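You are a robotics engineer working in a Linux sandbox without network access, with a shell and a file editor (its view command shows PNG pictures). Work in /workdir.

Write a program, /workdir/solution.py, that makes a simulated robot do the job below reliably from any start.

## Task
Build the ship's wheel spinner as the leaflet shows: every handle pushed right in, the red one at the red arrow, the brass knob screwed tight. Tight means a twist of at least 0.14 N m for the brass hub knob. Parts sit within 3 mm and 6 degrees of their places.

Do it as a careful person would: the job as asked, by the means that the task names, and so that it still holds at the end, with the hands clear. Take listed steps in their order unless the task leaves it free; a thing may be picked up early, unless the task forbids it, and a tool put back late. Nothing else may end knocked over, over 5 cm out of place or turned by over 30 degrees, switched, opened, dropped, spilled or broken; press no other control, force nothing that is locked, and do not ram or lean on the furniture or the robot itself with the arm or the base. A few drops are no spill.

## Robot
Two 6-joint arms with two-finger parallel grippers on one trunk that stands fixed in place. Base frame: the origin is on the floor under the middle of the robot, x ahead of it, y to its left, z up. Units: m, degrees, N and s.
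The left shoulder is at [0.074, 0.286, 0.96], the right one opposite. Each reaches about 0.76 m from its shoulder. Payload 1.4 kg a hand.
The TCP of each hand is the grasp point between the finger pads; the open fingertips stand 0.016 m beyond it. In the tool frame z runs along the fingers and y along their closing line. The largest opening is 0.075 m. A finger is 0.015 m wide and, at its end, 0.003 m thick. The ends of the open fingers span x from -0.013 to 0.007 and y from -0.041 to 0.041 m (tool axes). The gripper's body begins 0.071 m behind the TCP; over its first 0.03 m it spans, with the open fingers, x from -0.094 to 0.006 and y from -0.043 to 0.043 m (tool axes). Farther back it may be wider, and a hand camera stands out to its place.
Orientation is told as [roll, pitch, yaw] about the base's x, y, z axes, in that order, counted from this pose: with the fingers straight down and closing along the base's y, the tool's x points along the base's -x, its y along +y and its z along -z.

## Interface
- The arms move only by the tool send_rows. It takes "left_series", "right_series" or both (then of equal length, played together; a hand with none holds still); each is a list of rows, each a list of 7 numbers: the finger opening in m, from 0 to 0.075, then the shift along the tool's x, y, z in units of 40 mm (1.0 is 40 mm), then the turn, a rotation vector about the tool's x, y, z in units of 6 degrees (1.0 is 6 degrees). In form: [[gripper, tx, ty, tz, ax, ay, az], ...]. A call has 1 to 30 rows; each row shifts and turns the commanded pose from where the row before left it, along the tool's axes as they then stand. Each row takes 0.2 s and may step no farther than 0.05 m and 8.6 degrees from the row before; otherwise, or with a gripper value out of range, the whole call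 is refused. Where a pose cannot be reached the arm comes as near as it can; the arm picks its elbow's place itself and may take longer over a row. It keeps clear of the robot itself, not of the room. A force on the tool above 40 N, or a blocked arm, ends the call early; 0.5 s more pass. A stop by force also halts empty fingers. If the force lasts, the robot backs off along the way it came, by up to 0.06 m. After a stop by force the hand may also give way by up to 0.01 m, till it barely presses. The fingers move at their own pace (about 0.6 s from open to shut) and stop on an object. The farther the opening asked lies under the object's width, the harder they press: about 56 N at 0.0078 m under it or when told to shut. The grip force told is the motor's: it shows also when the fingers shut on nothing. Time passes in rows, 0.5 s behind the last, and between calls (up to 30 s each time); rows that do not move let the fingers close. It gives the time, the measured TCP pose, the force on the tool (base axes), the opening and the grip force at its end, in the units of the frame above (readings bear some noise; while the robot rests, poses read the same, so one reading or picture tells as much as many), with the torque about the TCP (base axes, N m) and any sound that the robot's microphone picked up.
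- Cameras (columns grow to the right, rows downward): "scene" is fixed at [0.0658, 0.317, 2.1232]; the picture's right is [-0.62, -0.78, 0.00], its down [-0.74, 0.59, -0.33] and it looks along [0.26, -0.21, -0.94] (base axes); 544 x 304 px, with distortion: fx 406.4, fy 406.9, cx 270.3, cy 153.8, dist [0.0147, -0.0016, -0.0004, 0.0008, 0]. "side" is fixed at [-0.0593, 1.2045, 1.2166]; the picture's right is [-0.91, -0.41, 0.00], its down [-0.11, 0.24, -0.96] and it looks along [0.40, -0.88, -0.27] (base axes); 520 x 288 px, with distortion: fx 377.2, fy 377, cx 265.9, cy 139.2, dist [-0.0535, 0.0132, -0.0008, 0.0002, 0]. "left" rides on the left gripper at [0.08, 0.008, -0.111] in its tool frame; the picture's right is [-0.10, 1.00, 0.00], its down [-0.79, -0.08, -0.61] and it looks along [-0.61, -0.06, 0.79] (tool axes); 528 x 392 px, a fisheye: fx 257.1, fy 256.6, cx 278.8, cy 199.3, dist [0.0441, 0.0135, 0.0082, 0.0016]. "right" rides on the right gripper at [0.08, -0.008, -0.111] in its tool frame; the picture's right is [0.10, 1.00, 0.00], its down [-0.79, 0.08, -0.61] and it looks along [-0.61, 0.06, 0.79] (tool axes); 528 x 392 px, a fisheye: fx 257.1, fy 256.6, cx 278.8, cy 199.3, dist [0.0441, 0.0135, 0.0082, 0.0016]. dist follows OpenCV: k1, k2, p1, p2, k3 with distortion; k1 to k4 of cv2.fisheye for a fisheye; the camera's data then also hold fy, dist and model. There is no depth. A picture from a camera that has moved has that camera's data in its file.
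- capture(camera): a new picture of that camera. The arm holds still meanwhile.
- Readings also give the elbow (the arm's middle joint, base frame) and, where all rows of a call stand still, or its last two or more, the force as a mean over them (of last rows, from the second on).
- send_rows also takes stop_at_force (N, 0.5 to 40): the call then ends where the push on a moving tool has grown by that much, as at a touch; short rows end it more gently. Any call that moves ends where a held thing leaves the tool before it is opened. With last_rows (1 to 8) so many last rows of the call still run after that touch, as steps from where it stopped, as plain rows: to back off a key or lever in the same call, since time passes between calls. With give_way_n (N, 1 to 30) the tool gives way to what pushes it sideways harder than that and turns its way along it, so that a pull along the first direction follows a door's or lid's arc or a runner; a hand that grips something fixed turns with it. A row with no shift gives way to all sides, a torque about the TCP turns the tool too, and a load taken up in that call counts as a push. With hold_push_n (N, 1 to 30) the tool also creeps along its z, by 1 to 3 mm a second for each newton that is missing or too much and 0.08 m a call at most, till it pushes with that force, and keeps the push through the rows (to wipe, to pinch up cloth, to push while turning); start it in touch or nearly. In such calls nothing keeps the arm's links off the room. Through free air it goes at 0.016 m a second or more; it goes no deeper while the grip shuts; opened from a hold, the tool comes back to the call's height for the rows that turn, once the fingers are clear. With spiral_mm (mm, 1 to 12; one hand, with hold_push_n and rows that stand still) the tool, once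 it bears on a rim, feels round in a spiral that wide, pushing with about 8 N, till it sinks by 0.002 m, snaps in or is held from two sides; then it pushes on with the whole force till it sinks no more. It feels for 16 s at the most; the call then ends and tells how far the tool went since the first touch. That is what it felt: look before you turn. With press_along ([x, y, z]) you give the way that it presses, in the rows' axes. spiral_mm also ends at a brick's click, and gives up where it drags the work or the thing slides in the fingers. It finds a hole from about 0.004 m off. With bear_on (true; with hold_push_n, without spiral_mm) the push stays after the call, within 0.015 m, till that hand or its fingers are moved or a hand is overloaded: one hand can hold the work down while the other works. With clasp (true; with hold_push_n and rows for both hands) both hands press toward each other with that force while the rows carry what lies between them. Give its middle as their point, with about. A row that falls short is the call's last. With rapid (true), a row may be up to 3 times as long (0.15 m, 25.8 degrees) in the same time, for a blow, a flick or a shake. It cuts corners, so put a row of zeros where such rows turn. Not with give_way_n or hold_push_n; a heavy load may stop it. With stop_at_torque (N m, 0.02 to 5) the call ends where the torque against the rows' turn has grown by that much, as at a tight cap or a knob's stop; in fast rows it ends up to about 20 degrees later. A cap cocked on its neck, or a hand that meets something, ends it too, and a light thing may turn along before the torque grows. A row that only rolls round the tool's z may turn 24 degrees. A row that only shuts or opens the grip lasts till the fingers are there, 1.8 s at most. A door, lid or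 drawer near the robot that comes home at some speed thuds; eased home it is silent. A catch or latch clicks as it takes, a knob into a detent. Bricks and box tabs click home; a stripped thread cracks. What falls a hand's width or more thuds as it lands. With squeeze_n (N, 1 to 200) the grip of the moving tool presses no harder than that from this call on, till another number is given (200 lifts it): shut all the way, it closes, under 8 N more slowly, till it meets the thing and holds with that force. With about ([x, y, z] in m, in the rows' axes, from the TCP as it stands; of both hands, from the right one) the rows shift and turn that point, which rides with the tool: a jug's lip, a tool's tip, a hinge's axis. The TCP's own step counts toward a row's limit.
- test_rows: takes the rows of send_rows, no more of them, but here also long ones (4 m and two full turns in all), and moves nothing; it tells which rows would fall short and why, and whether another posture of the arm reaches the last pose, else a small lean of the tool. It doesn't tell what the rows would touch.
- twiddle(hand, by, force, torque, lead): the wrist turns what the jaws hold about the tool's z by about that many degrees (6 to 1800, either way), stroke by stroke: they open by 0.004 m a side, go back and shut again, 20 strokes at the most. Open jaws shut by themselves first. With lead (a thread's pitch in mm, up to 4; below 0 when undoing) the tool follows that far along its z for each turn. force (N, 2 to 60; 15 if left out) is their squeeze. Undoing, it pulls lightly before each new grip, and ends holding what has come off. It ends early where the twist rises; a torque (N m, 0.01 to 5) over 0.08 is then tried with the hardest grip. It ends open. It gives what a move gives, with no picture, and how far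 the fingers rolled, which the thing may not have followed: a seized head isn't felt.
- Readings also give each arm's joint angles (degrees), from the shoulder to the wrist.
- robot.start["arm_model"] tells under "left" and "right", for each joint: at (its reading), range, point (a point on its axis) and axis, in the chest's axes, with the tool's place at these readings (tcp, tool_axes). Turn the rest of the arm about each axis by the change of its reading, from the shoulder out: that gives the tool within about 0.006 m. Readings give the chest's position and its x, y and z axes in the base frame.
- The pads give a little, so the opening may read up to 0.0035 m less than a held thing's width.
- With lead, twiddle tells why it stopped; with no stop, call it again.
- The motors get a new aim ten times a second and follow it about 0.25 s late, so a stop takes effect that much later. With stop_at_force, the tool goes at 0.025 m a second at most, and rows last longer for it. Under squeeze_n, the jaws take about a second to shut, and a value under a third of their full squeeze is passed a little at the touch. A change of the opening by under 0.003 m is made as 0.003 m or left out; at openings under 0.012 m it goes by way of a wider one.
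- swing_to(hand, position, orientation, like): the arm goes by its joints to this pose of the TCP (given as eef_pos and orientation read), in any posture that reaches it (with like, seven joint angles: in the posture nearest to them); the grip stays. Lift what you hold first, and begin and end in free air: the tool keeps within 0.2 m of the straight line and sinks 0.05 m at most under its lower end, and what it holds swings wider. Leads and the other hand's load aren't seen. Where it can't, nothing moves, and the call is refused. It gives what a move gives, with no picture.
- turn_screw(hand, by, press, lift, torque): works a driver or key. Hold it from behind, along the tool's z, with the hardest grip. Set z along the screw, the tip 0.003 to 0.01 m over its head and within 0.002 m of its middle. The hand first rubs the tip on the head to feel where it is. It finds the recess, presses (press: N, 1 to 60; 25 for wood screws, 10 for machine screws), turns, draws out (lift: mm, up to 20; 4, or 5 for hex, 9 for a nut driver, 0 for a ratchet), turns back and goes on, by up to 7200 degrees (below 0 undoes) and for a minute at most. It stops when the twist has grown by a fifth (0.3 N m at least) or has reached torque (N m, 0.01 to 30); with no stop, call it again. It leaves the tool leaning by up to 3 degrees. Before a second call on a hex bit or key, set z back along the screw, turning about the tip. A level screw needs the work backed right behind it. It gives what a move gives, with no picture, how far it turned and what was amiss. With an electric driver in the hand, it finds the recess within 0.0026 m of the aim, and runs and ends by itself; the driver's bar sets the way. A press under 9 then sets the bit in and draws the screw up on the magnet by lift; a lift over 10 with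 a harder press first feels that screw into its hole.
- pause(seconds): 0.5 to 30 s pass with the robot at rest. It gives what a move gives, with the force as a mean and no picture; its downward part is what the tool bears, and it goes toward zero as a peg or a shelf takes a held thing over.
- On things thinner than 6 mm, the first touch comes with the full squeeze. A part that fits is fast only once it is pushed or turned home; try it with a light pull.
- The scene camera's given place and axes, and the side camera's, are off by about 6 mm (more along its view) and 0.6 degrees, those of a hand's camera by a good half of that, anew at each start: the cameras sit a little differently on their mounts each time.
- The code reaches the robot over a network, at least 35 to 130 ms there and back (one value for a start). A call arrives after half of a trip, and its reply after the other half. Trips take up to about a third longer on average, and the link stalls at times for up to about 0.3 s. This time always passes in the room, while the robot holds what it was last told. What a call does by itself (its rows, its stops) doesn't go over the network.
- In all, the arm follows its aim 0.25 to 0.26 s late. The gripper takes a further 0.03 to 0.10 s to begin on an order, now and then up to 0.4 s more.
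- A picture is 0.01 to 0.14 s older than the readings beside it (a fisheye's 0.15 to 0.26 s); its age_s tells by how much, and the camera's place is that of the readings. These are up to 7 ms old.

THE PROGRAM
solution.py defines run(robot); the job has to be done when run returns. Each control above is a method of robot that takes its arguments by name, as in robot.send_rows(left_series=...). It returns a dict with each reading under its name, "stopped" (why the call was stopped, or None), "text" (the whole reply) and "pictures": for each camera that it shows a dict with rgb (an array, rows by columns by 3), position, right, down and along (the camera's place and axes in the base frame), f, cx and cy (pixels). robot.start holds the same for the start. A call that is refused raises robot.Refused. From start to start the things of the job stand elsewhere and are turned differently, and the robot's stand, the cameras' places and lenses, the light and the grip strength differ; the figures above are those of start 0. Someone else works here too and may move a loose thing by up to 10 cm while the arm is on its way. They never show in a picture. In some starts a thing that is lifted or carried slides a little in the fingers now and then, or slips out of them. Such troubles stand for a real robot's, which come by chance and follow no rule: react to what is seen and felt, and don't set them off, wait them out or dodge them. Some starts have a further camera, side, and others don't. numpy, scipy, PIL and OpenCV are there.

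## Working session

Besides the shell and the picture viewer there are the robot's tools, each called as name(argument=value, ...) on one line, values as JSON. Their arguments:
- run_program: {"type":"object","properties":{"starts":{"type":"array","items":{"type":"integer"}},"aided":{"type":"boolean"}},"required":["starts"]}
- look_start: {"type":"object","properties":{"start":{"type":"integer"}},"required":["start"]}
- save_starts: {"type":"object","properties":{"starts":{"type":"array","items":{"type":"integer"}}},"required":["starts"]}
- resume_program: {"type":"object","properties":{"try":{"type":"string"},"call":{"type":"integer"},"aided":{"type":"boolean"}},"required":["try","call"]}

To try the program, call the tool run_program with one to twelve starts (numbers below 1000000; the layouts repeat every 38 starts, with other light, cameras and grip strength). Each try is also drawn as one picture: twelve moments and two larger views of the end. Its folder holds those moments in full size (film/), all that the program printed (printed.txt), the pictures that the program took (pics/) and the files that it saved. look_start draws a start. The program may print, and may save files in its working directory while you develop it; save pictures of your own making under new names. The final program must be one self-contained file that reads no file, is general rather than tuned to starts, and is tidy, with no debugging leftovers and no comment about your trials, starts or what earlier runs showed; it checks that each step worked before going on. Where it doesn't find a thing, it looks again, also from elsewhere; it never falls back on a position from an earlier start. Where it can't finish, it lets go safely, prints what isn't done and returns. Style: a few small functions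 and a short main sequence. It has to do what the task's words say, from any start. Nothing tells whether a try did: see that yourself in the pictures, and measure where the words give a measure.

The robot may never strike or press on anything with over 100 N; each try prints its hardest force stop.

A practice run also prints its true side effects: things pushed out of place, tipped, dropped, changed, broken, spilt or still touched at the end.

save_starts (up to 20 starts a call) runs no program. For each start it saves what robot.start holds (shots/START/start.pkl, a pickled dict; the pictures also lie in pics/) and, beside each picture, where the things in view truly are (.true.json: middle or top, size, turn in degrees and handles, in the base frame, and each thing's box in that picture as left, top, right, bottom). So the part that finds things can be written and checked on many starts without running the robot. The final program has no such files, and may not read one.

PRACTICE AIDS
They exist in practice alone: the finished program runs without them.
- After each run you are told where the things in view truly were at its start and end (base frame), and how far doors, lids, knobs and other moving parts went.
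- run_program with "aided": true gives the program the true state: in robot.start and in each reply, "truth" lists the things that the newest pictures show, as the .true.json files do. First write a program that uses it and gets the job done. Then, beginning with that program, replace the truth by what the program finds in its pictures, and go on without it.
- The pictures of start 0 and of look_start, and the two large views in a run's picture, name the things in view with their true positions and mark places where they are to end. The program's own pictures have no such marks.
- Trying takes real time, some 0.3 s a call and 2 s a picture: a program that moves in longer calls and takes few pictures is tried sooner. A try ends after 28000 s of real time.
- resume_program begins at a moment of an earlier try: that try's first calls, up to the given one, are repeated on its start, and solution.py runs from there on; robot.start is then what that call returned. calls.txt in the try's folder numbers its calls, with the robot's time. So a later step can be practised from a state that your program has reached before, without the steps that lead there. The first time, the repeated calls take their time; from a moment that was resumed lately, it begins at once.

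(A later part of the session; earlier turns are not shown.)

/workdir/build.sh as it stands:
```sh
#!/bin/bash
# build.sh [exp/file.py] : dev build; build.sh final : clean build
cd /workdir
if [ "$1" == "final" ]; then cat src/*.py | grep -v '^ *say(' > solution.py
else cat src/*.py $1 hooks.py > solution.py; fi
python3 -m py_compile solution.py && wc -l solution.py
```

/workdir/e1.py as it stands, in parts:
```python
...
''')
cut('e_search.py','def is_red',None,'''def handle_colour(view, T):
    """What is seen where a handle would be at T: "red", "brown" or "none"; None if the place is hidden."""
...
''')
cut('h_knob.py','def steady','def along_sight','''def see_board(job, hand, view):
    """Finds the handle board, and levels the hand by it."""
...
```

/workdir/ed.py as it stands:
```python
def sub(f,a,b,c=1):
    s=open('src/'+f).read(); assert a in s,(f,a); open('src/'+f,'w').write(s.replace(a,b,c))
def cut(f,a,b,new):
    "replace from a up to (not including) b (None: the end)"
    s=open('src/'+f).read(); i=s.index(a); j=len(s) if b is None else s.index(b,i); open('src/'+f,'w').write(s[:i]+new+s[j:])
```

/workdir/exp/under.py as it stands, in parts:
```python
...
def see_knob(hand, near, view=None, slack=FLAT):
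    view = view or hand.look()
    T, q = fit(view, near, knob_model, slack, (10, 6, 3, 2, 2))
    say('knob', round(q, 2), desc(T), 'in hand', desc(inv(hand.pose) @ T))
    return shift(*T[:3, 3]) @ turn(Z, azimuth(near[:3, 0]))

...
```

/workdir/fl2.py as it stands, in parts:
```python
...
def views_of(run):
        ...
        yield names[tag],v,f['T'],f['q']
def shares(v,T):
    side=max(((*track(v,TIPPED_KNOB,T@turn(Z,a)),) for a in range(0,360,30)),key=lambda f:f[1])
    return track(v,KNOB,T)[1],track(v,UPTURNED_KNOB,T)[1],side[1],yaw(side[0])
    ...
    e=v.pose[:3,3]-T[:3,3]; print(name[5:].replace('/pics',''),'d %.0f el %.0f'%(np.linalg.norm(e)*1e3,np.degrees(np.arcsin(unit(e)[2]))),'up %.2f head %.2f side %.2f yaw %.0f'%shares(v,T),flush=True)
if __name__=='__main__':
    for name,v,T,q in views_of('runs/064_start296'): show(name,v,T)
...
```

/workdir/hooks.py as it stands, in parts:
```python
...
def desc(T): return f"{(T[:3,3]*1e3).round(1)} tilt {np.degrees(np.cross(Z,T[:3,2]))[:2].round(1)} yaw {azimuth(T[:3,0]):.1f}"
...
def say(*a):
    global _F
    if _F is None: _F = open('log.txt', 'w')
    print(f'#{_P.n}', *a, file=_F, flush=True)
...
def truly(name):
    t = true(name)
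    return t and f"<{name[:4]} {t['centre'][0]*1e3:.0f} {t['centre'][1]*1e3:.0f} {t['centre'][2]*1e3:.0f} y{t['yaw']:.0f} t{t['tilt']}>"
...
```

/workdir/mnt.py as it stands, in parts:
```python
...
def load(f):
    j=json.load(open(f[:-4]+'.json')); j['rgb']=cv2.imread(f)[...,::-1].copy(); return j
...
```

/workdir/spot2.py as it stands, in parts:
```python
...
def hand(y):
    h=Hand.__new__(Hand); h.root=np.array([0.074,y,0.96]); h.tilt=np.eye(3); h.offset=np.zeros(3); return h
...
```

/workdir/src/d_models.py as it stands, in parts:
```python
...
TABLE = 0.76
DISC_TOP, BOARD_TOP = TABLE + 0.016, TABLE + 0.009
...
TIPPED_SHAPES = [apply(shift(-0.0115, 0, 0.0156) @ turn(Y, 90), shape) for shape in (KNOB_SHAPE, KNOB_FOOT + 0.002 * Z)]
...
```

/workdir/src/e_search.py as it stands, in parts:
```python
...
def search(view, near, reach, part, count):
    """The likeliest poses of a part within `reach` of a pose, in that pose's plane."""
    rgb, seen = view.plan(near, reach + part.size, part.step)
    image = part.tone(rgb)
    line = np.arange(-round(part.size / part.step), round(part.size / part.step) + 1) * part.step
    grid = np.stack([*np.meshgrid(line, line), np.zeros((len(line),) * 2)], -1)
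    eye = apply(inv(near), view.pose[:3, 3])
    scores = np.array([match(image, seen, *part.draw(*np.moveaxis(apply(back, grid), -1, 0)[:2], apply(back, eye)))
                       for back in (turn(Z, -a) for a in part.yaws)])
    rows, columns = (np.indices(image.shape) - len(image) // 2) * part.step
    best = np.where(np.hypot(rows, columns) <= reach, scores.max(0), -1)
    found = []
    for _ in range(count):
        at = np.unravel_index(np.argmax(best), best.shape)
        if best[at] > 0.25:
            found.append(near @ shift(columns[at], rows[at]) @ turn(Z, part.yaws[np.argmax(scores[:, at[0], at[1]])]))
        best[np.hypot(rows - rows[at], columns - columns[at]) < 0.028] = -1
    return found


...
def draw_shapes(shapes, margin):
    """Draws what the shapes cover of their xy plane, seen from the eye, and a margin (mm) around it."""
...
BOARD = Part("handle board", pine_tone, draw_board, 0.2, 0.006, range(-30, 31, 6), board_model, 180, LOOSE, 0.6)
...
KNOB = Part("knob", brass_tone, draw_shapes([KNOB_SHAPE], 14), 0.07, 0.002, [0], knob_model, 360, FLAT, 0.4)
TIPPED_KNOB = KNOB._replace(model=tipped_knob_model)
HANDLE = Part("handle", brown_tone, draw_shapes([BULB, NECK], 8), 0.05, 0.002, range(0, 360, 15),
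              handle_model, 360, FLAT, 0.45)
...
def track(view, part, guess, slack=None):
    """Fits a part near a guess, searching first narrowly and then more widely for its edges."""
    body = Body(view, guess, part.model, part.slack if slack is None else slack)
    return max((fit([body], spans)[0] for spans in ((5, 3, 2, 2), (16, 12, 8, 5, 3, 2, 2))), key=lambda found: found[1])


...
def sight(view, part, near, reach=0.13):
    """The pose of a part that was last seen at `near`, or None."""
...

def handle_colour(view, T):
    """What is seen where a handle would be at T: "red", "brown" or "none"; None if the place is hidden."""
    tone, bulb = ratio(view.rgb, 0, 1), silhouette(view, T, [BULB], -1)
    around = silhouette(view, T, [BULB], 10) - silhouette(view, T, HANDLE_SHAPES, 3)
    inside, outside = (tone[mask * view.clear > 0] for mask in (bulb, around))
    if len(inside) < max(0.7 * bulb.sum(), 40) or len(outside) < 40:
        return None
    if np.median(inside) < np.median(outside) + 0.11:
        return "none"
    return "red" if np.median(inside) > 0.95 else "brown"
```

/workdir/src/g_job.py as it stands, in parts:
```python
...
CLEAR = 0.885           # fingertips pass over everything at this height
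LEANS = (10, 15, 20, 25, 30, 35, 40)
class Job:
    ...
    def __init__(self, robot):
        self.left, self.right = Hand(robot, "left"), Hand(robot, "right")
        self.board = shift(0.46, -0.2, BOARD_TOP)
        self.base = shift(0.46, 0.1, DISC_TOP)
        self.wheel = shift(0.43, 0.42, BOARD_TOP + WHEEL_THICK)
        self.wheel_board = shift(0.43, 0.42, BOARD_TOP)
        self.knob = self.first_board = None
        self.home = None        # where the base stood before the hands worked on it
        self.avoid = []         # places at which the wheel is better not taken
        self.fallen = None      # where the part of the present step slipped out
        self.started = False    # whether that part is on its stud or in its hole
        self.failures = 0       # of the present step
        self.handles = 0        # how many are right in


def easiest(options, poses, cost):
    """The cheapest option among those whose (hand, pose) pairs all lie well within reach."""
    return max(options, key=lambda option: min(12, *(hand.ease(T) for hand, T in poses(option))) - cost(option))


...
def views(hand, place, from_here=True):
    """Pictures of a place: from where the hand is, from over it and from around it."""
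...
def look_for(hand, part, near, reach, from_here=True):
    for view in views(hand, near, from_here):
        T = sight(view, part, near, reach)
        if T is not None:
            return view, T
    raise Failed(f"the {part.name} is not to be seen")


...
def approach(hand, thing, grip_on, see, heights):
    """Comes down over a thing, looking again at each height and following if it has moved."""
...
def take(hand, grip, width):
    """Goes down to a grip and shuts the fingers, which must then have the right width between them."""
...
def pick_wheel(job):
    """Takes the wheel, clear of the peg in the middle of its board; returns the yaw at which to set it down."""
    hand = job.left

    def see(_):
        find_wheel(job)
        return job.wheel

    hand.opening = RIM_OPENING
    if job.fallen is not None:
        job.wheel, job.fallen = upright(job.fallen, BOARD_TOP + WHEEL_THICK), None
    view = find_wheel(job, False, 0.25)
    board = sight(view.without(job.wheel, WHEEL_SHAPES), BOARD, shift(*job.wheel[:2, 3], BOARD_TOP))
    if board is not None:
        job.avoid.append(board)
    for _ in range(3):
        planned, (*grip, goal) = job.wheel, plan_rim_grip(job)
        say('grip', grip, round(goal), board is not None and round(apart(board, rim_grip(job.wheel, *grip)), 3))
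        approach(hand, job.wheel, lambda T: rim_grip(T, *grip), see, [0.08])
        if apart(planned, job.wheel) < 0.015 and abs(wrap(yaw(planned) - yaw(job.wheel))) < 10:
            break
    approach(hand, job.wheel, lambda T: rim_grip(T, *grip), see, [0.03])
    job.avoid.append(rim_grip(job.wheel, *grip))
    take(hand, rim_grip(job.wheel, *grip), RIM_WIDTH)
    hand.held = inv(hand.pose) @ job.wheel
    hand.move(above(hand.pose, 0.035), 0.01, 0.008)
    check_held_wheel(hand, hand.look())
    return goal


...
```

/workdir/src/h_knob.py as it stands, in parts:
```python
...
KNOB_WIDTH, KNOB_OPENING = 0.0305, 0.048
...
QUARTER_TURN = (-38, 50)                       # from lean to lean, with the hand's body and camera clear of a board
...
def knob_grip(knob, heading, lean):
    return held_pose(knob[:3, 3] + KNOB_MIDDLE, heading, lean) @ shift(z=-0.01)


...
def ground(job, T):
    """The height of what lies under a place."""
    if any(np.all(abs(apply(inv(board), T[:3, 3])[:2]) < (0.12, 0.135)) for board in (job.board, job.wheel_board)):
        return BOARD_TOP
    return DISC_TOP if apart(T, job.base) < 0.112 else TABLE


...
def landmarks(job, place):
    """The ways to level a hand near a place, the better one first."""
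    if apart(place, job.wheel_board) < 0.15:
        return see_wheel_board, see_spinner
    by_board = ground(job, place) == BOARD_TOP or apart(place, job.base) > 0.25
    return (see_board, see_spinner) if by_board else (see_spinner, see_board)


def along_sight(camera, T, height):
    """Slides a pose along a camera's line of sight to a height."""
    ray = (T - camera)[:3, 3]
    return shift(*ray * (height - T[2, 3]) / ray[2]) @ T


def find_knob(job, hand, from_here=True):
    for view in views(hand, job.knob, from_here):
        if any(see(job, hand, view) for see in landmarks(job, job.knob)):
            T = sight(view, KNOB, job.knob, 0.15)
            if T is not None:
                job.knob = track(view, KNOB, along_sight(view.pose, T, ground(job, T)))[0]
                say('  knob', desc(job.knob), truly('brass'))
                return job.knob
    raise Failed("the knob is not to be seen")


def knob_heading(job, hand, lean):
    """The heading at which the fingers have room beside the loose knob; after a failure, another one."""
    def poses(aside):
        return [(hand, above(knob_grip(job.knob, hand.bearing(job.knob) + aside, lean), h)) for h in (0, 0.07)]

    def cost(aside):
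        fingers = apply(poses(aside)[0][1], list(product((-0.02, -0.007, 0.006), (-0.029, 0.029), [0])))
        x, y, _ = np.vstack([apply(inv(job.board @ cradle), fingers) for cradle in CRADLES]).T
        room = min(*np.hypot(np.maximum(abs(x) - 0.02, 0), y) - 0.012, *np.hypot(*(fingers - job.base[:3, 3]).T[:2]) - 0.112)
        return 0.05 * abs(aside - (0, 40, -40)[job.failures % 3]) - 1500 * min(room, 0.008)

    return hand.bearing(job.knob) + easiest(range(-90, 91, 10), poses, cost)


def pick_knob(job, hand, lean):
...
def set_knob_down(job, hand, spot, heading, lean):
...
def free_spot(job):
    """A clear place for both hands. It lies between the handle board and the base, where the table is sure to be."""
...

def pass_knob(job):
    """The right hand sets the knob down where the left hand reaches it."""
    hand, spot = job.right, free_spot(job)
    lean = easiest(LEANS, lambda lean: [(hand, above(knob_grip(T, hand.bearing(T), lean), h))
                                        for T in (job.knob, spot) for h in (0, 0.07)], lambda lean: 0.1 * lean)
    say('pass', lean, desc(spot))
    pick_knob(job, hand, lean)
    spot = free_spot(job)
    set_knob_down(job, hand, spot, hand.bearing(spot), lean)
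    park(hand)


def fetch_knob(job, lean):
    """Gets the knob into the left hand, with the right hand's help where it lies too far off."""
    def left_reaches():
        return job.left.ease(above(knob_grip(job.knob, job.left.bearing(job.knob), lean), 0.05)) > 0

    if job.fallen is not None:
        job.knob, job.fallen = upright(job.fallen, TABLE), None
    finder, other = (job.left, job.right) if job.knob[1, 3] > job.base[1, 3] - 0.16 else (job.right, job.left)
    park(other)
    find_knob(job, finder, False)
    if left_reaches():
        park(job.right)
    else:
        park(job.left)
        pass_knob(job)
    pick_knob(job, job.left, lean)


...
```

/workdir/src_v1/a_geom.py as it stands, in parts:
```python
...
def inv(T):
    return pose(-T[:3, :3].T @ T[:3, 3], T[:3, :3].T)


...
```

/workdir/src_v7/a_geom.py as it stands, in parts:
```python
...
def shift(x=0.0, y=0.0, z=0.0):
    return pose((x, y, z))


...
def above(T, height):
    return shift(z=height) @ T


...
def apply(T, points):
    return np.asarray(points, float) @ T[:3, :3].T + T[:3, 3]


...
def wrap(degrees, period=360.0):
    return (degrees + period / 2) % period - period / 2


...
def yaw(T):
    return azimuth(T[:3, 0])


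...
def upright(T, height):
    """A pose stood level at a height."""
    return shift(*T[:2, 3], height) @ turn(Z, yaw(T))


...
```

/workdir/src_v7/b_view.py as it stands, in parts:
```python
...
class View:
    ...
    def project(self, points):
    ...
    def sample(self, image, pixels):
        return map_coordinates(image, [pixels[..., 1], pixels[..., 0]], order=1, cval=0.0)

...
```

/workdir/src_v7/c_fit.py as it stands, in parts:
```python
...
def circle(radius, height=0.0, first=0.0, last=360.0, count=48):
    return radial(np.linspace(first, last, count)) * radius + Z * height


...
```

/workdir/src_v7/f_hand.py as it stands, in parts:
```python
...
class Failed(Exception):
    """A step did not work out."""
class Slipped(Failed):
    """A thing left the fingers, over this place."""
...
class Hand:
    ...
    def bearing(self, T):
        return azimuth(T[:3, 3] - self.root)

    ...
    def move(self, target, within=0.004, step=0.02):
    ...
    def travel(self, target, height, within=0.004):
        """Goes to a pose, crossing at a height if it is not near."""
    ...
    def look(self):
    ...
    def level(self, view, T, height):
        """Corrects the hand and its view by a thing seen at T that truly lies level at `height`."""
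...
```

```bash
cd /workdir && cat > fl3.py <<'EOF'
exec(open('fl2.py').read().split("def shares")[0])
def hole(v,T):
    line=np.linspace(-0.003,0.003,7)
    def red(P): return v.sample(v.rgb[...,0],v.project(apply(T,P)))
    return min(red(circle(0.0018,0.0225,count=12)+(x,y,0)).mean()/max(np.percentile(red(circle(0.0062,0.023,count=24)+(x,y,0)),25),1) for x,y in product(line,line))
if __name__=='__main__':
    rows=[]
    for run in sorted(glob.glob('runs/065_*')):
        V=list(views_of(run))[-15:]; row=[]
        for k in (0,1,2,6,7,8,12,13,14):
            name,v,T,q=V[k]; T=track(v,KNOB,T)[0]; p=v.project(apply(T,(0,0,0.014))).astype(int)
            i=cv2.resize(v.rgb[p[1]-32:p[1]+32,p[0]-32:p[0]+32,::-1].astype(np.uint8),(160,160),interpolation=cv2.INTER_CUBIC)
            cv2.putText(i,'%.2f'%hole(v,T),(3,14),0,.5,(0,100,0),2); row.append(i)
        rows.append(np.hstack(row))
    cv2.imwrite('v/a.png',np.vstack(rows))
EOF
python3 fl3.py
```

```text
(no output)
```

View /workdir/v/a.png

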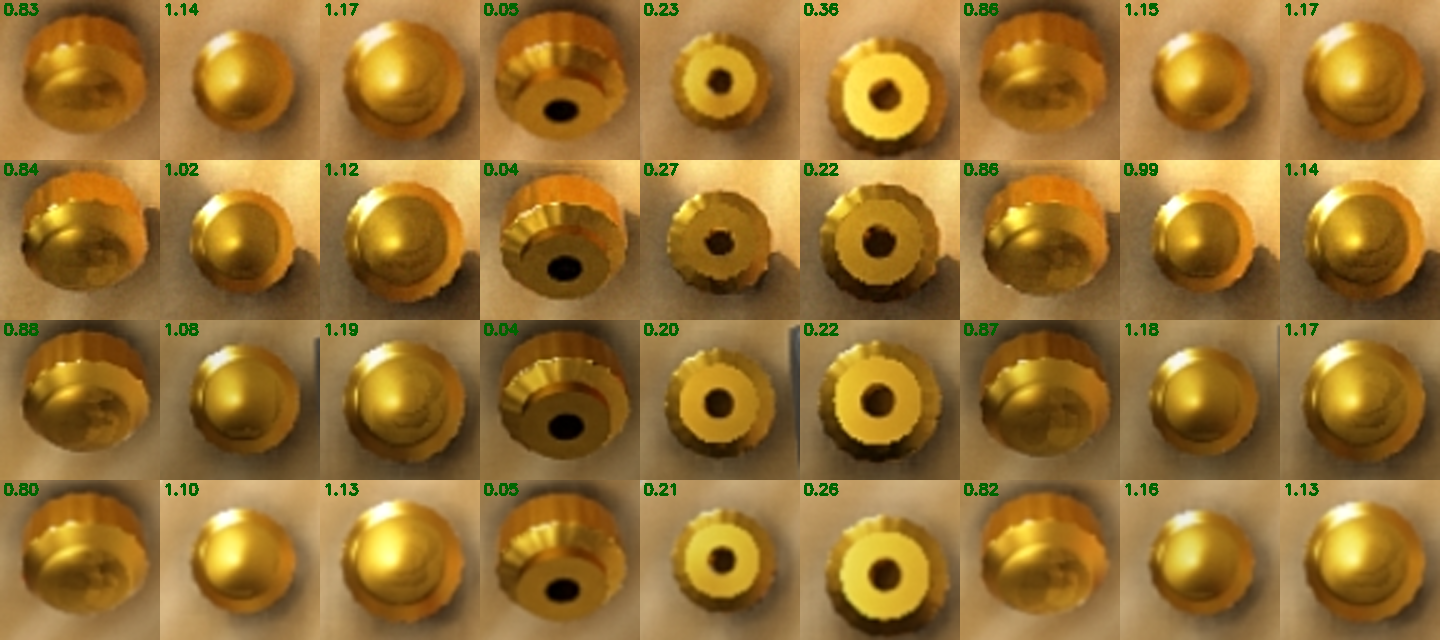

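```bash
cd /workdir && python3 - <<'EOF'
from ed import *
sub('e_search.py', "TIPPED_KNOB = KNOB._replace(model=tipped_knob_model)\n",
"TIPPED_KNOB = KNOB._replace(draw=draw_shapes(TIPPED_SHAPES, 14), yaws=range(0, 360, 20), model=tipped_knob_model, enough=0.45)\n")
sub('e_search.py', "def handle_colour(view, T):", '''def shows_hole(view, T):
    """Whether a knob at T has a dark spot in the middle of its top."""
    def ring(radius, aside):
        return view.sample(view.rgb[..., 0], view.project(apply(T, circle(radius, 0.023) + (*aside, 0))))

    return any(ring(0.0018, aside).mean() < 0.55 * np.percentile(ring(0.0062, aside), 25)
               for aside in product(np.linspace(-0.003, 0.003, 7), repeat=2))


def handle_colour(view, T):''')
sub('g_job.py', "        self.knob = self.first_board = None\n", """        self.knob = self.first_board = None
        self.knob_rests = "foot"    # or "side", or "head"
""")
sub('g_job.py', "        job.avoid.append(board)\n", "        job.wheel_board = upright(board, BOARD_TOP)\n        job.avoid.append(board)\n")
cut('h_knob.py', "def find_knob(", "def knob_heading", '''def see_knob(job, view):
    """Finds the loose knob and what it rests on. Where it may have fallen, it is sought lying on its side too."""
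    found, in_doubt = [], job.failures > 0 or job.knob_rests != "foot"
    for part, weight in [(KNOB, 1.3)] + [(TIPPED_KNOB, 1.0)] * in_doubt:
        T = sight(view, part, job.knob, 0.15)
        if T is not None:
            T, share = track(view, part, along_sight(view.pose, T, ground(job, T)))
            rests = "side" if part is TIPPED_KNOB else "head" if shows_hole(view, T) else "foot"
            found.append((weight * share, T, rests))
    if found:
        _, job.knob, job.knob_rests = max(found, key=lambda way: way[0])
        say('  knob', job.knob_rests, [round(float(f[0]), 2) for f in found], desc(job.knob), truly('brass'))
    return bool(found)


def find_knob(job, hand, from_here=True):
    for view in views(hand, job.knob, from_here):
        if any(see(job, hand, view) for see in landmarks(job, job.knob)) and see_knob(job, view):
            return job.knob
    raise Failed("the knob is not to be seen")


''')
sub('h_knob.py', '''    """The heading at which the fingers have room beside the loose knob; after a failure, another one."""
''', '''    """A heading with room for the fingers: along the axis of a knob on its side, else another after each failure."""
    along_axis = wrap(yaw(job.knob) - hand.bearing(job.knob), 180)
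    best, weight = (along_axis, 0.25) if job.knob_rests == "side" else ((0, 40, -40)[job.failures % 3], 0.05)

''')
sub('h_knob.py', "0.05 * abs(aside - (0, 40, -40)[job.failures % 3])", "weight * abs(aside - best)")
sub('h_knob.py', "set_knob_down(job, hand, spot, hand.bearing(spot), lean)", 'set_knob_down(job, hand, spot, 0 if job.knob_rests == "side" else hand.bearing(spot), lean)')
sub('h_knob.py', "def fetch_knob(job, lean):", '''def stand_knob_up(job, lean):
    """Sets the held knob on the wheel's board and tips it, a quarter turn at a time, till it is seen to stand."""
    hand, (first, last) = job.left, QUARTER_TURN
    job.wheel_board = hand.level(*look_for(hand, BOARD, job.wheel_board, 0.2, False), BOARD_TOP)
    spot = job.wheel_board @ shift(-0.075, -0.015)
    heading = easiest(hand.bearing(spot) + np.arange(-110, -50, 5),
                      lambda way: [(hand, above(knob_grip(spot, way, a), h)) for a in QUARTER_TURN for h in (0, 0.07)],
                      lambda way: 0.05 * abs(way + 70))
    set_knob_down(job, hand, spot, heading, lean)
    for _ in range(5):
        approach(hand, spot, lambda T: knob_grip(T, heading, first), lambda _: find_knob(job, hand), (0.07, 0.045))
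        if job.knob_rests == "foot":
            return pick_knob(job, hand, lean)
        take(hand, knob_grip(job.knob, heading, first), KNOB_WIDTH)
        hand.held = inv(hand.pose) @ job.knob
        hand.move(above(hand.pose, 0.03), 0.01)
        set_knob_down(job, hand, spot, heading, last)
    raise Failed("the knob does not stand up")


def fetch_knob(job, lean):''')
sub('h_knob.py', '''        pass_knob(job)
    pick_knob(job, job.left, lean)
''', '''        pass_knob(job)
    pick_knob(job, job.left, lean)
    if job.knob_rests != "foot" or job.failures > 1:
        stand_knob_up(job, lean)
''')
sub('h_knob.py', '"""Gets the knob into the left hand, with', '"""Gets the knob upright into the left hand, with')
EOF
cat > fl4.py <<'EOF'
exec(open('fl3.py').read().split("if __name__")[0])
vals=[]
for run in sorted(glob.glob('runs/0[3-5]*/log.pkl')):
    run=run[:-8]
    try:
        for name,v,T,q in views_of(run):
            if q>0.4: vals.append((round(float(hole(v,T)),2),round(float(q),2),name[5:].replace('/pics','')))
    except Exception as e: print(run,e)
vals.sort(); print(len(vals)); print(*vals[:22],sep='\n'); print(np.percentile([v[0] for v in vals],[5,25,50]))
EOF
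python3 fl4.py 2>&1 | tail -28
```

```text
600
(0.18, 0.43, '033_start7/163_left.png')
(0.2, 0.44, '033_start7/187_left.png')
(0.2, 0.47, '033_start7/144_left.png')
(0.21, 0.44, '033_start7/205_left.png')
(0.22, 0.48, '033_start7/222_left.png')
(0.23, 0.43, '033_start7/216_left.png')
(0.24, 0.44, '033_start7/177_left.png')
(0.25, 0.48, '033_start7/195_left.png')
(0.26, 0.51, '033_start7/213_left.png')
(0.27, 0.47, '033_start7/171_left.png')
(0.33, 0.5, '033_start7/198_left.png')
(0.4, 0.51, '033_start7/153_left.png')
(0.56, 0.42, '033_start7/156_left.png')
(0.59, 0.95, '034_start19/073_right.png')
(0.64, 0.44, '033_start5/101_left.png')
(0.74, 0.89, '035_start65/108_left.png')
(0.77, 0.85, '031_start79/095_left.png')
(0.78, 0.6, '033_start4/119_left.png')
(0.8, 0.46, '033_start5/093_left.png')
(0.8, 0.67, '031_start79/115_left.png')
(0.8, 0.73, '033_start4/177_left.png')
(0.82, 0.7, '033_start12/069_right.png')
[0.83 0.89 0.94]
```

```bash
cd /workdir && ls shots | sort -n | tr '\n' ' ' | cut -c1-200; cat > exp/flip2.py <<'EOF'


# ======== experiment: leave the knob on its side or head, then recover
import glob as _glob
CASES = {1: (2, 'gap', 0, 0), 2: (1, 'free', 40, 0), 4: (3, 'board', 30, 1), 5: (2, 'board', 0, 1), 6: (1, 'left', -60, 0), 7: (3, 'gap', -30, 0),
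         9: (1, 'board', 70, 1), 10: (1, 'free', -50, 0), 11: (2, 'left', 0, 0), 12: (0, 'gap', 0, 0)}
_fit_knob = fit_knob
def fit_knob(job):
    hand = job.left
    if job.failures: return _fit_knob(job)
    here = hand.robot.start['left_eef_pos']
    start = [int(p.split('/')[-2]) for p in _glob.glob('/workdir/shots/*/start.pkl') if np.allclose(_pk.load(open(p, 'rb'))['left_eef_pos'], here, atol=3e-4)][0]
    strokes, where, aside, by_right = CASES[start]
    fetch_knob(job, 20)
    job.wheel_board = hand.level(*look_for(hand, BOARD, job.wheel_board, 0.2, False), BOARD_TOP)
    spot = job.wheel_board @ shift(-0.075, -0.015); heading = hand.bearing(spot) - 85
    set_knob_down(job, hand, spot, heading, 20)
    for k in range(strokes + 1):
        lean = QUARTER_TURN[0] if k < strokes else 20
        job.knob_rests = 'side'
        approach(hand, spot, lambda T: knob_grip(T, heading, lean), lambda _: find_knob(job, hand), (0.045,))
        take(hand, knob_grip(job.knob, heading, lean), KNOB_WIDTH); hand.held = inv(hand.pose) @ job.knob
        hand.move(above(hand.pose, 0.03), 0.01)
        if k < strokes: set_knob_down(job, hand, spot, heading, QUARTER_TURN[1])
    mid = (job.board @ shift(0, 0.135))[1, 3] / 2 + (job.base[1, 3] - 0.112) / 2
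    place = dict(free=free_spot(job), gap=shift(job.base[0, 3] + 0.06, mid + 0.005, TABLE), board=job.board @ shift(0.09, 0.095),
                 left=shift(job.base[0, 3] - 0.075, job.base[1, 3] + 0.135, TABLE))[where]
    hand.travel(above(knob_grip(place, hand.bearing(place) + aside, 20), 0.06), CLEAR + 0.015, 0.01)
    set_knob_down(job, hand, place, hand.bearing(place) + aside, 20)
    job.knob_rests = 'foot'; _S['right'] = by_right
    hand.look(); say('INJECTED', CASES[start], truly('brass'))
    raise Slipped(place @ shift(0.02, -0.02))
_S = dict(right=0)
_park = park
def park(hand):
    import sys
    if _S['right'] and hand.name == 'right' and sys._getframe(1).f_code.co_name == 'fetch_knob':
        _S['right'] = 0; job = sys._getframe(1).f_locals['job']; _park(job.left); pass_knob(job)
    _park(hand)
def screw_knob(job, *a):
    print('knob started;', truly('brass')); raise SystemExit
_run1 = run
def run(robot):
    try: _run1(robot)
    except SystemExit: pass
EOF
./build.sh exp/flip2.py
```

```text
0 1 2 3 4 5 6 7 8 9 10 11 12 13 14 15 16 17 18 19 20 21 22 23 24 25 26 27 28 29 30 31 32 33 34 35 36 37 274 
1757 solution.py
```

run_program(starts=[1,2,4,5,6,7], aided=true)

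```text
start 1: the program ran to its end; ended at 367 s after 226 calls; force stops 0; side effects: wheel knob is still touched; picture: runs/066_start1/film.png
truly, at the start (base frame, m): numbered spinner base middle [0.43, 0.209, 0.797], turned -91.0 degrees; ship wheel middle [0.389, 0.553, 0.78], turned 153.0 degrees; wheel handle middle [0.382, -0.052, 0.788], turned 172.0 degrees; wheel handle middle [0.382, -0.177, 0.788], turned 172.0 degrees; wheel handle middle [0.44, -0.052, 0.788], turned 172.0 degrees; red wheel handle middle [0.44, -0.177, 0.788], turned 172.0 degrees; wheel handle middle [0.498, -0.052, 0.788], turned 172.0 degrees; wheel handle middle [0.498, -0.177, 0.788], turned 172.0 degrees; brass hub knob middle [0.576, -0.082, 0.781], turned -64.0 degrees; side plate middle [0.43, -0.54, 0.77], turned -90.0 degrees; handle board middle [0.462, -0.115, 0.773], turned -90.0 degrees
truly, at the end (base frame, m): numbered spinner base middle [0.43, 0.209, 0.797], turned -91.0 degrees; ship wheel middle [0.43, 0.208, 0.811], turned 123.0 degrees; wheel handle middle [0.382, -0.052, 0.788], turned 179.0 degrees; wheel handle middle [0.382, -0.177, 0.788], turned 179.0 degrees; wheel handle middle [0.44, -0.052, 0.788], turned 179.0 degrees; red wheel handle middle [0.44, -0.177, 0.788], turned 179.0 degrees; wheel handle middle [0.498, -0.052, 0.788], turned 179.0 degrees; wheel handle middle [0.498, -0.177, 0.788], turned 179.0 degrees; brass hub knob middle [0.43, 0.209, 0.843], turned 52.0 degrees; spinner leaflet middle [0.72, 0.18, 0.893], turned -90.0 degrees; handle board middle [0.462, -0.115, 0.773], turned -90.0 degrees; side plate middle [0.43, -0.54, 0.77], turned -90.0 degrees; wheel board middle [0.445, 0.538, 0.771],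 turned -88.0 degrees; striped menu card middle [0.677, -0.254, 0.799], turned -121.0 degrees; wrapped lifebuoy biscuit middle [0.694, -0.387, 0.831], turned -119.0 degrees; wrapped lifebuoy biscuit middle [0.695, -0.386, 0.813], turned -122.0 degrees
Trying again, because a part slipped out of the fingers.
Trying again, because a part slipped out of the fingers.
knob started; <bras 430 209 843 y52 t0>
calls 226 cpu 81 robot time 367.3

start 2: the program ran to its end; ended at 469 s after 273 calls; force stops 0; side effects: wheel knob is still touched; picture: runs/066_start2/film.png
truly, at the start (base frame, m): numbered spinner base middle [0.474, 0.085, 0.797], turned -113.0 degrees; ship wheel middle [0.468, 0.477, 0.78], turned -25.0 degrees; wheel handle middle [0.433, -0.186, 0.788], turned 171.0 degrees; wheel handle middle [0.431, -0.311, 0.788], turned 171.0 degrees; wheel handle middle [0.491, -0.187, 0.788], turned 171.0 degrees; red wheel handle middle [0.489, -0.312, 0.788], turned 171.0 degrees; wheel handle middle [0.549, -0.188, 0.788], turned 171.0 degrees; wheel handle middle [0.547, -0.313, 0.788], turned 171.0 degrees; brass hub knob middle [0.6, -0.222, 0.781], turned -91.0 degrees; side plate middle [0.48, -0.64, 0.77], turned -90.0 degrees; handle board middle [0.512, -0.251, 0.773], turned -91.0 degrees
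truly, at the end (base frame, m): numbered spinner base middle [0.474, 0.085, 0.797], turned -113.0 degrees; ship wheel middle [0.474, 0.086, 0.811], turned -94.0 degrees; wheel handle middle [0.433, -0.186, 0.788], turned 178.0 degrees; wheel handle middle [0.431, -0.311, 0.788], turned 178.0 degrees; wheel handle middle [0.491, -0.187, 0.788], turned 178.0 degrees; red wheel handle middle [0.489, -0.312, 0.788], turned 178.0 degrees; wheel handle middle [0.549, -0.188, 0.788], turned 178.0 degrees; wheel handle middle [0.547, -0.313, 0.788], turned 178.0 degrees; brass hub knob middle [0.474, 0.085, 0.843], turned -57.0 degrees; handle board middle [0.512, -0.251, 0.773], turned -91.0 degrees; spinner leaflet middle [0.77, 0.08, 0.893], turned -90.0 degrees; wheel board middle [0.495, 0.427, 0.771], turned -91.0 degrees; side plate middle [0.48, -0.64, 0.77], turned -90.0 degrees; striped menu card middle [0.727, -0.354, 0.799], turned -121.0 degrees
Trying again, because a part slipped out of the fingers.
Trying again, because a part slipped out of the fingers.
knob started; <bras 474 85 843 y-57 t0>
calls 273 cpu 92 robot time 468.9

start 4: the program ran to its end; ended at 354 s after 211 calls; force stops 0; side effects: wheel knob is still touched; picture: runs/066_start4/film.png
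truly, at the start (base frame, m): numbered spinner base middle [0.44, 0.158, 0.797], turned 17.0 degrees; ship wheel middle [0.422, 0.471, 0.78], turned 130.0 degrees; wheel handle middle [0.382, -0.102, 0.788], turned 172.0 degrees; wheel handle middle [0.382, -0.227, 0.788], turned 172.0 degrees; wheel handle middle [0.44, -0.102, 0.788], turned 172.0 degrees; red wheel handle middle [0.44, -0.227, 0.788], turned 172.0 degrees; wheel handle middle [0.498, -0.102, 0.788], turned 172.0 degrees; wheel handle middle [0.498, -0.227, 0.788], turned 172.0 degrees; brass hub knob middle [0.575, -0.12, 0.781], turned -45.0 degrees; handle board middle [0.462, -0.165, 0.773], turned -90.0 degrees
truly, at the end (base frame, m): numbered spinner base middle [0.44, 0.157, 0.797], turned 17.0 degrees; ship wheel middle [0.44, 0.157, 0.811], turned 81.0 degrees; wheel handle middle [0.382, -0.102, 0.788], turned 179.0 degrees; wheel handle middle [0.382, -0.227, 0.788], turned 179.0 degrees; wheel handle middle [0.44, -0.102, 0.788], turned 179.0 degrees; red wheel handle middle [0.44, -0.227, 0.788], turned 179.0 degrees; wheel handle middle [0.498, -0.102, 0.788], turned 179.0 degrees; wheel handle middle [0.498, -0.227, 0.788], turned 179.0 degrees; brass hub knob middle [0.44, 0.157, 0.843], turned -101.0 degrees; spinner leaflet middle [0.72, 0.13, 0.893], turned -90.0 degrees; handle board middle [0.462, -0.165, 0.773], turned -90.0 degrees; wheel board middle [0.458, 0.453, 0.771], turned -90.0 degrees; side plate middle [0.43, -0.59, 0.77], turned -90.0 degrees; striped menu card middle [0.677, -0.304, 0.799], turned -121.0 degrees; wrapped lifebuoy biscuit middle [0.694, -0.437, 0.831], turned -119.0 degrees; wrapped lifebuoy biscuit middle [0.695, -0.436, 0.813], turned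 -122.0 degrees
Trying again, because the left hand does not reach its aim.
knob started; <bras 440 157 843 y-101 t0>
calls 211 cpu 64 robot time 353.9

start 5: the program ran to its end; ended at 375 s after 228 calls; force stops 0; side effects: wheel knob is still touched; picture: runs/066_start5/film.png
truly, at the start (base frame, m): numbered spinner base middle [0.463, 0.124, 0.797], turned -85.0 degrees; ship wheel middle [0.453, 0.481, 0.78], turned 60.0 degrees; wheel handle middle [0.384, -0.105, 0.788], turned 173.0 degrees; wheel handle middle [0.386, -0.23, 0.788], turned 173.0 degrees; wheel handle middle [0.442, -0.104, 0.788], turned 173.0 degrees; red wheel handle middle [0.444, -0.229, 0.788], turned 173.0 degrees; wheel handle middle [0.5, -0.103, 0.788], turned 173.0 degrees; wheel handle middle [0.502, -0.228, 0.788], turned 173.0 degrees; brass hub knob middle [0.572, -0.132, 0.781], turned -174.0 degrees; handle board middle [0.465, -0.167, 0.773], turned -89.0 degrees
truly, at the end (base frame, m): numbered spinner base middle [0.463, 0.124, 0.797], turned -85.0 degrees; ship wheel middle [0.464, 0.124, 0.811], turned 37.0 degrees; wheel handle middle [0.384, -0.105, 0.788], turned 180.0 degrees; wheel handle middle [0.386, -0.23, 0.788], turned 180.0 degrees; wheel handle middle [0.442, -0.104, 0.788], turned 180.0 degrees; red wheel handle middle [0.444, -0.229, 0.788], turned 180.0 degrees; wheel handle middle [0.5, -0.103, 0.788], turned 180.0 degrees; wheel handle middle [0.502, -0.228, 0.788], turned 180.0 degrees; brass hub knob middle [0.463, 0.124, 0.843], turned -72.0 degrees; spinner leaflet middle [0.72, 0.13, 0.893], turned -90.0 degrees; handle board middle [0.465, -0.167, 0.773], turned -89.0 degrees; side plate middle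 [0.43, -0.59, 0.77], turned -90.0 degrees; wheel board middle [0.453, 0.481, 0.771], turned -90.0 degrees; striped menu card middle [0.677, -0.304, 0.799], turned -121.0 degrees; wrapped lifebuoy biscuit middle [0.694, -0.437, 0.831], turned -119.0 degrees; wrapped lifebuoy biscuit middle [0.695, -0.436, 0.813], turned -122.0 degrees
Trying again, because the left hand does not reach its aim.
knob started; <bras 463 124 843 y-72 t0>
calls 228 cpu 78 robot time 374.9

start 6: the program ran to its end; ended at 507 s after 325 calls; force stops 0; side effects: wheel knob is still touched; picture: runs/066_start6/film.png
truly, at the start (base frame, m): numbered spinner base middle [0.546, 0.034, 0.797], turned -179.0 degrees; ship wheel middle [0.49, 0.29, 0.78], turned -3.0 degrees; wheel handle middle [0.417, -0.186, 0.788], turned 177.0 degrees; wheel handle middle [0.427, -0.311, 0.788], turned 177.0 degrees; wheel handle middle [0.474, -0.182, 0.788], turned 177.0 degrees; red wheel handle middle [0.485, -0.306, 0.788], turned 177.0 degrees; wheel handle middle [0.532, -0.177, 0.788], turned 177.0 degrees; wheel handle middle [0.543, -0.301, 0.788], turned 177.0 degrees; brass hub knob middle [0.587, -0.191, 0.781], turned 95.0 degrees; side plate middle [0.48, -0.69, 0.77], turned -90.0 degrees; handle board middle [0.502, -0.243, 0.773], turned -85.0 degrees
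truly, at the end (base frame, m): numbered spinner base middle [0.546, 0.034, 0.797], turned -179.0 degrees; ship wheel middle [0.546, 0.034, 0.811], turned -46.0 degrees; wheel handle middle [0.417, -0.186, 0.788], turned 178.0 degrees; wheel handle middle [0.427, -0.311, 0.788], turned 178.0 degrees; wheel handle middle [0.474, -0.182, 0.788], turned 178.0 degrees; red wheel handle middle [0.485, -0.306, 0.788], turned 178.0 degrees; wheel handle middle [0.532, -0.177, 0.788], turned 178.0 degrees; wheel handle middle [0.543, -0.301, 0.788], turned 178.0 degrees; brass hub knob middle [0.546, 0.034, 0.843], turned 158.0 degrees; spinner leaflet middle [0.77, 0.03, 0.893], turned -90.0 degrees; handle board middle [0.502, -0.243, 0.773], turned -85.0 degrees; wheel board middle [0.5, 0.382, 0.771], turned -89.0 degrees; striped menu card middle [0.744, 0.406, 0.802], turned -55.0 degrees; marshmallow pop middle [0.973, 0.042, 0.873], turned -90.0 degrees; marshmallow pop middle [0.973, 0.019, 0.874], turned -90.0 degrees; marshmallow pop middle [0.973, 0.066, 0.868], turned -91.0 degrees
Trying again, because a part slipped out of the fingers.
Trying again, because a part slipped out of the fingers.
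knob started; <bras 546 34 843 y158 t0>
calls 325 cpu 117 robot time 507.3

start 7: the program ran to its end; ended at 394 s after 236 calls; force stops 0; side effects: wheel knob is still touched; picture: runs/066_start7/film.png
truly, at the start (base frame, m): numbered spinner base middle [0.491, 0.169, 0.797], turned -87.0 degrees; ship wheel middle [0.443, 0.462, 0.78], turned 170.0 degrees; wheel handle middle [0.437, -0.123, 0.788], turned 172.0 degrees; wheel handle middle [0.436, -0.248, 0.788], turned 172.0 degrees; wheel handle middle [0.495, -0.123, 0.788], turned 172.0 degrees; red wheel handle middle [0.494, -0.248, 0.788], turned 172.0 degrees; wheel handle middle [0.553, -0.123, 0.788], turned 172.0 degrees; wheel handle middle [0.552, -0.248, 0.788], turned 172.0 degrees; brass hub knob middle [0.605, -0.157, 0.781], turned -90.0 degrees; side plate middle [0.48, -0.59, 0.77], turned -90.0 degrees; handle board middle [0.517, -0.187, 0.773], turned -90.0 degrees
truly, at the end (base frame, m): numbered spinner base middle [0.491, 0.169, 0.797], turned -87.0 degrees; ship wheel middle [0.492, 0.169, 0.811], turned 106.0 degrees; wheel handle middle [0.437, -0.123, 0.788], turned 179.0 degrees; wheel handle middle [0.436, -0.248, 0.788], turned 179.0 degrees; wheel handle middle [0.495, -0.123, 0.788], turned 179.0 degrees; red wheel handle middle [0.494, -0.248, 0.788], turned 179.0 degrees; wheel handle middle [0.553, -0.123, 0.788], turned 179.0 degrees; wheel handle middle [0.552, -0.248, 0.788], turned 179.0 degrees; brass hub knob middle [0.491, 0.169, 0.843], turned -128.0 degrees; spinner leaflet middle [0.77, 0.13, 0.893], turned -90.0 degrees; handle board middle [0.517, -0.187, 0.773], turned -90.0 degrees; wheel board middle [0.496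, 0.485, 0.771], turned -88.0 degrees; side plate middle [0.48, -0.59, 0.77], turned -90.0 degrees; striped menu card middle [0.744, 0.506, 0.802], turned -55.0 degrees; striped menu card middle [0.727, -0.304, 0.799], turned -121.0 degrees
Trying again, because the left hand does not reach its aim.
knob started; <bras 491 169 843 y-128 t0>
calls 236 cpu 75 robot time 393.8
```

```bash
cd /workdir && cp solution_062.py solution.py && for d in runs/066_*; do echo $d; sed -n '/INJECTED/,$p' $d/log.txt | grep "INJECTED\|FAILED\|   knob [fsh]" | grep -v "knob height" | sed -e 's/\[[0-9. -]*\] tilt.*yaw//' -e 's/ \+/ /g' -e 's/<bras [0-9 -]* y[-0-9]* /</' -e 's/ knob / /' | tr '\n' ';' | cut -c1-1100; echo; done
```

```text
runs/066_start1

runs/066_start2
#126 INJECTED (1, 'free', 40, 0) <t90>;#126 FAILED fit_knob a part slipped out of the fingers;#131 side [0.62, 0.68] -1.9 <t90>;#136 side [0.65, 0.87] -5.4 <t90>;#139 side [0.74, 0.78] -7.4 <t90>;#156 side [0.77] 115.9 <t90>;#159 side [0.62] 115.6 <t90>;#171 head [1.04, 0.57] 4.9 <t180>;#174 head [0.78, 0.61] 4.4 <t180>;#186 side [0.84] -60.5 <t90>;#189 side [0.73] -62.8 <t90>;#202 foot [1.02, 0.51] 3.7 <t0>;#205 foot [1.02, 0.47] 3.1 <t0>;#208 foot [1.16, 0.73] 3.3 <t0>;#211 foot [0.98, 0.85] 4.6 <t0>;#218 FAILED fit_knob a part slipped out of the fingers;#224 foot [0.96] 5.1 <t0>;#228 foot [1.14, 0.56] 5.4 <t0>;#231 foot [0.95, 0.56] 3.9 <t0>;#248 foot [1.04, 0.54] 5.2 <t0>;#251 foot [1.02, 0.44] 4.6 <t0>;#254 foot [1.17, 0.69] 5.6 <t0>;#257 foot [1.05, 0.59] 6.3 <t0>;

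runs/066_start4

runs/066_start5

runs/066_start6
#188 INJECTED (1, 'left', -60, 0) <t90>;#188 FAILED fit_knob a part slipped out of the fingers;#193 foot [0.58] -0.4 <t90>;#197 side [0.72] -79.4 <t90>;#200 side [0.66] 99.8 <t90>;#203 side [0.69, 0.78] 101.9 <t90>;#206 side [0.67] 100.1 <t90>;#222 side [0.61] -70.6 <t90>;#225 side [0.6] -75.5 <t90>;#236 head [0.94, 0.66] -2.6 <t180>;#239 head [0.96, 0.6] -2.8 <t180>;#249 side [0.67] -68.4 <t90>;#252 side [0.66] -67.4 <t90>;#255 FAILED fit_knob a part slipped out of the fingers;#262 side [0.49, 0.87] -71.1 <t90>;#265 side [0.61, 0.83] -72.5 <t90>;#268 side [0.69, 0.76] -76.8 <t90>;#284 side [0.79] -67.9 <t90>;#287 side [0.7] -70.0 <t90>;#297 foot [0.95, 0.55] -2.1 <t0>;#300 foot [0.92, 0.53] -2.6 <t0>;#304 foot [1.12, 0.68] -2.8 <t0>;#307 foot [0.92] -3.3 <t0>;

runs/066_start7
```

```bash
cd /workdir && for s in 1 4 5 7; do d=runs/066_start$s; echo $d; sed -n '/FAILED/,$p' $d/log.txt | grep "INJECTED\|FAILED\|   knob [fsh]" | grep -v "knob height" | sed -e 's/\[[0-9. -]*\] tilt.*yaw//' -e 's/ \+/ /g' -e 's/<bras [0-9 -]* y[-0-9]* /</' -e 's/ knob / /' -e 's/\[[0-9., ]*\] [-0-9.]* //' | tr '\n' ';' | cut -c1-700; echo; done
python3 - <<'EOF'
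import pickle,re
for s in (1,2,6):
    L=pickle.load(open(f'/workdir/runs/066_start{s}/log.pkl','rb'))
    ns=[int(m) for m in re.findall(r'#(\d+) FAILED fit_knob a part',open(f'/workdir/runs/066_start{s}/log.txt').read())]
    for n,k,a,r in L['calls']:
        if any(m-2<=n<=m for m in ns) and k=='send_rows':
            h='left' if 'left_series' in a else 'right'
            print(s,n,h,len(a[h+'_series']),r[h+'_eef_pos'],r[h+'_orientation'],r[h+'_gripper_width'],r[h+'_wrist_force'],(r['stopped'] or '')[:70])
EOF
grep -h "slipped" runs/0[0-2]*_start{1,2,6}/log.txt runs/03[0-2]*_start{1,2,6,39,40,44}/log.txt 2>/dev/null | head -5
```

```text
runs/066_start1
#25 FAILED mount_wheel a part slipped out of the fingers;#74 foot <t0>;#78 foot <t0>;#81 foot <t0>;#100 foot <t0>;#103 foot <t0>;#119 foot <t0>;#131 side <t90>;#135 FAILED fit_knob a part slipped out of the fingers;#142 foot <t180>;#146 head <t180>;#149 head <t180>;#167 head <t180>;#170 head <t180>;#182 side <t90>;#185 side <t90>;#196 foot <t0>;#199 foot <t0>;#203 foot <t0>;#207 foot <t0>;

runs/066_start4
#136 FAILED fit_knob the left hand does not reach its aim;#146 side <t90>;#149 foot <t90>;#152 side <t90>;#170 side <t90>;#173 side <t90>;#185 foot <t0>;#188 foot <t0>;#191 foot <t0>;#194 foot <t0>;

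runs/066_start5
#138 FAILED fit_knob the left hand does not reach its aim;#149 foot <t180>;#152 head <t180>;#155 head <t180>;#171 head <t180>;#174 head <t180>;#185 side <t90>;#189 side <t90>;#201 foot <t0>;#204 foot <t0>;#207 foot <t0>;#211 foot <t0>;

runs/066_start7
#147 FAILED fit_knob the left hand does not reach its aim;#158 side <t90>;#161 foot <t90>;#164 side <t90>;#167 side <t90>;#171 side <t90>;#174 foot <t90>;#177 side <t90>;#193 side <t90>;#196 side <t90>;#207 foot <t0>;#210 foot <t0>;#213 foot <t0>;#217 foot <t0>;

1 133 left 1 [0.3771, 0.5192, 0.7857] [3.4, 36.8, -47.0] 0.0478 [0.4, -0.2, 1.3] 
1 134 left 3 [0.3784, 0.5195, 0.7851] [3.6, 36.6, -46.7] 0.0304 [-5.6, -0.7, 2.5] 
1 135 left 2 [0.3778, 0.519, 0.8121] [3.4, 36.7, -46.8] 0.0 [1.8, 1.0, 0.5] stopped in row 2 (left hand): the held thing left the tool; the comman
2 124 left 4 [0.3987, -0.0631, 0.8247] [-0.6, -19.6, -6.5] 0.0482 [-0.8, 0.7, -3.6] 
2 218 left 6 [0.4353, 0.4079, 0.8832] [-1.7, -10.8, 56.9] 0.0 [0.3, 0.2, -1.5] stopped in row 6 (left hand): the held thing left the tool; the comman
6 186 left 4 [0.4831, 0.1666, 0.8224] [-1.3, -18.5, -77.6] 0.0484 [-0.8, -0.5, -3.6] 
6 253 left 6 [0.4233, 0.3699, 0.7936] [-5.0, 40.0, -72.2] 0.048 [1.3, -0.1, 1.0] 
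6 254 left 3 [0.4246, 0.3705, 0.7927] [-5.0, 40.2, -72.6] 0.0308 [4.1, -0.7, 0.7] 
6 255 left 2 [0.4248, 0.3713, 0.8215] [-5.0, 40.6, -72.8] 0.0 [1.1, -1.0, -0.7] stopped in row 2 (left hand): the held thing left the tool; the comman
#357 FAILED fit_knob a part slipped out of the fingers
```

```bash
cd /workdir && cat runs/05[89]_start{264,278}/printed.txt 2>/dev/null; python3 - <<'EOF'
from ed import *
sub('h_knob.py', '''    found, in_doubt = [], job.failures > 0 or job.knob_rests != "foot"
    for part, weight in [(KNOB, 1.3)] + [(TIPPED_KNOB, 1.0)] * in_doubt:
''', '''    found = []
    for part, weight in ((KNOB, 1.3), (TIPPED_KNOB, 1.0)) if job.failures else ((KNOB, 1.0),):
''')
sub('h_knob.py', 'Where it may have fallen, it is sought', 'After a failure it is sought')
sub('h_knob.py', '''    if job.knob_rests != "foot" or job.failures > 1:
''', '''    if job.failures:
''')
sub('h_knob.py', "take(hand, knob_grip(job.knob, heading, first), KNOB_WIDTH)", "take(hand, knob_grip(job.knob, heading, first) @ shift(0.003), KNOB_WIDTH)")
s=open('exp/flip2.py').read()
s=s.replace("    if job.failures: return _fit_knob(job)\n","    if job.failures: return _fit_knob(job)\n    first = None\n")
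s=s.replace("    fetch_knob(job, 20)\n","    fetch_knob(job, 20); job.failures = 1\n")
s=s.replace("take(hand, knob_grip(job.knob, heading, lean), KNOB_WIDTH)","take(hand, knob_grip(job.knob, heading, lean) @ shift(0.003 * (lean < 0)), KNOB_WIDTH)")
s=s.replace("board=job.board @ shift(0.09, 0.095)","board=free_spot(job)").replace("job.base[0, 3] + 0.06, mid","job.base[0, 3] + 0.0, mid")
s=s.replace("""    hand.travel(above(knob_grip(place, hand.bearing(place) + aside, 20), 0.06), CLEAR + 0.015, 0.01)
    set_knob_down(job, hand, place, hand.bearing(place) + aside, 20)
    job.knob_rests = 'foot'; _S['right'] = by_right
""","""    head = 0 if where == 'board' else hand.bearing(place) + aside
    lean = easiest(LEANS, lambda l: [(hand, above(knob_grip(place, head, l), h)) for h in (0, 0.08)], lambda l: 0.1 * l)
    hand.travel(above(knob_grip(place, head, lean), 0.08), CLEAR + 0.015, 0.01)
    set_knob_down(job, hand, place, head, lean)
    if where == 'board':
        park(hand); hand = job.right
        find_knob(job, hand, False); pick_knob(job, hand, 20)
        place = job.board @ shift(0.085, 0.02); head = hand.bearing(place) + aside
        lean = easiest(LEANS, lambda l: [(hand, above(knob_grip(place, head, l), h)) for h in (0, 0.06)], lambda l: 0.1 * l)
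        set_knob_down(job, hand, place, head, lean)
    job.knob_rests = 'foot'; job.failures = 0
""")
s=s.replace("9: (1, 'board', 70, 1)","9: (1, 'board', -50, 1)").replace("12: (0, 'gap', 0, 0)","21: (1, 'board', 70, 0)")
open('exp/flip2.py','w').write(s)
EOF
./build.sh exp/flip2.py
```

```text
Trying again, because the knob is not to be seen in the hand.
Trying again, because the knob is not to be seen in the hand.
1766 solution.py
```

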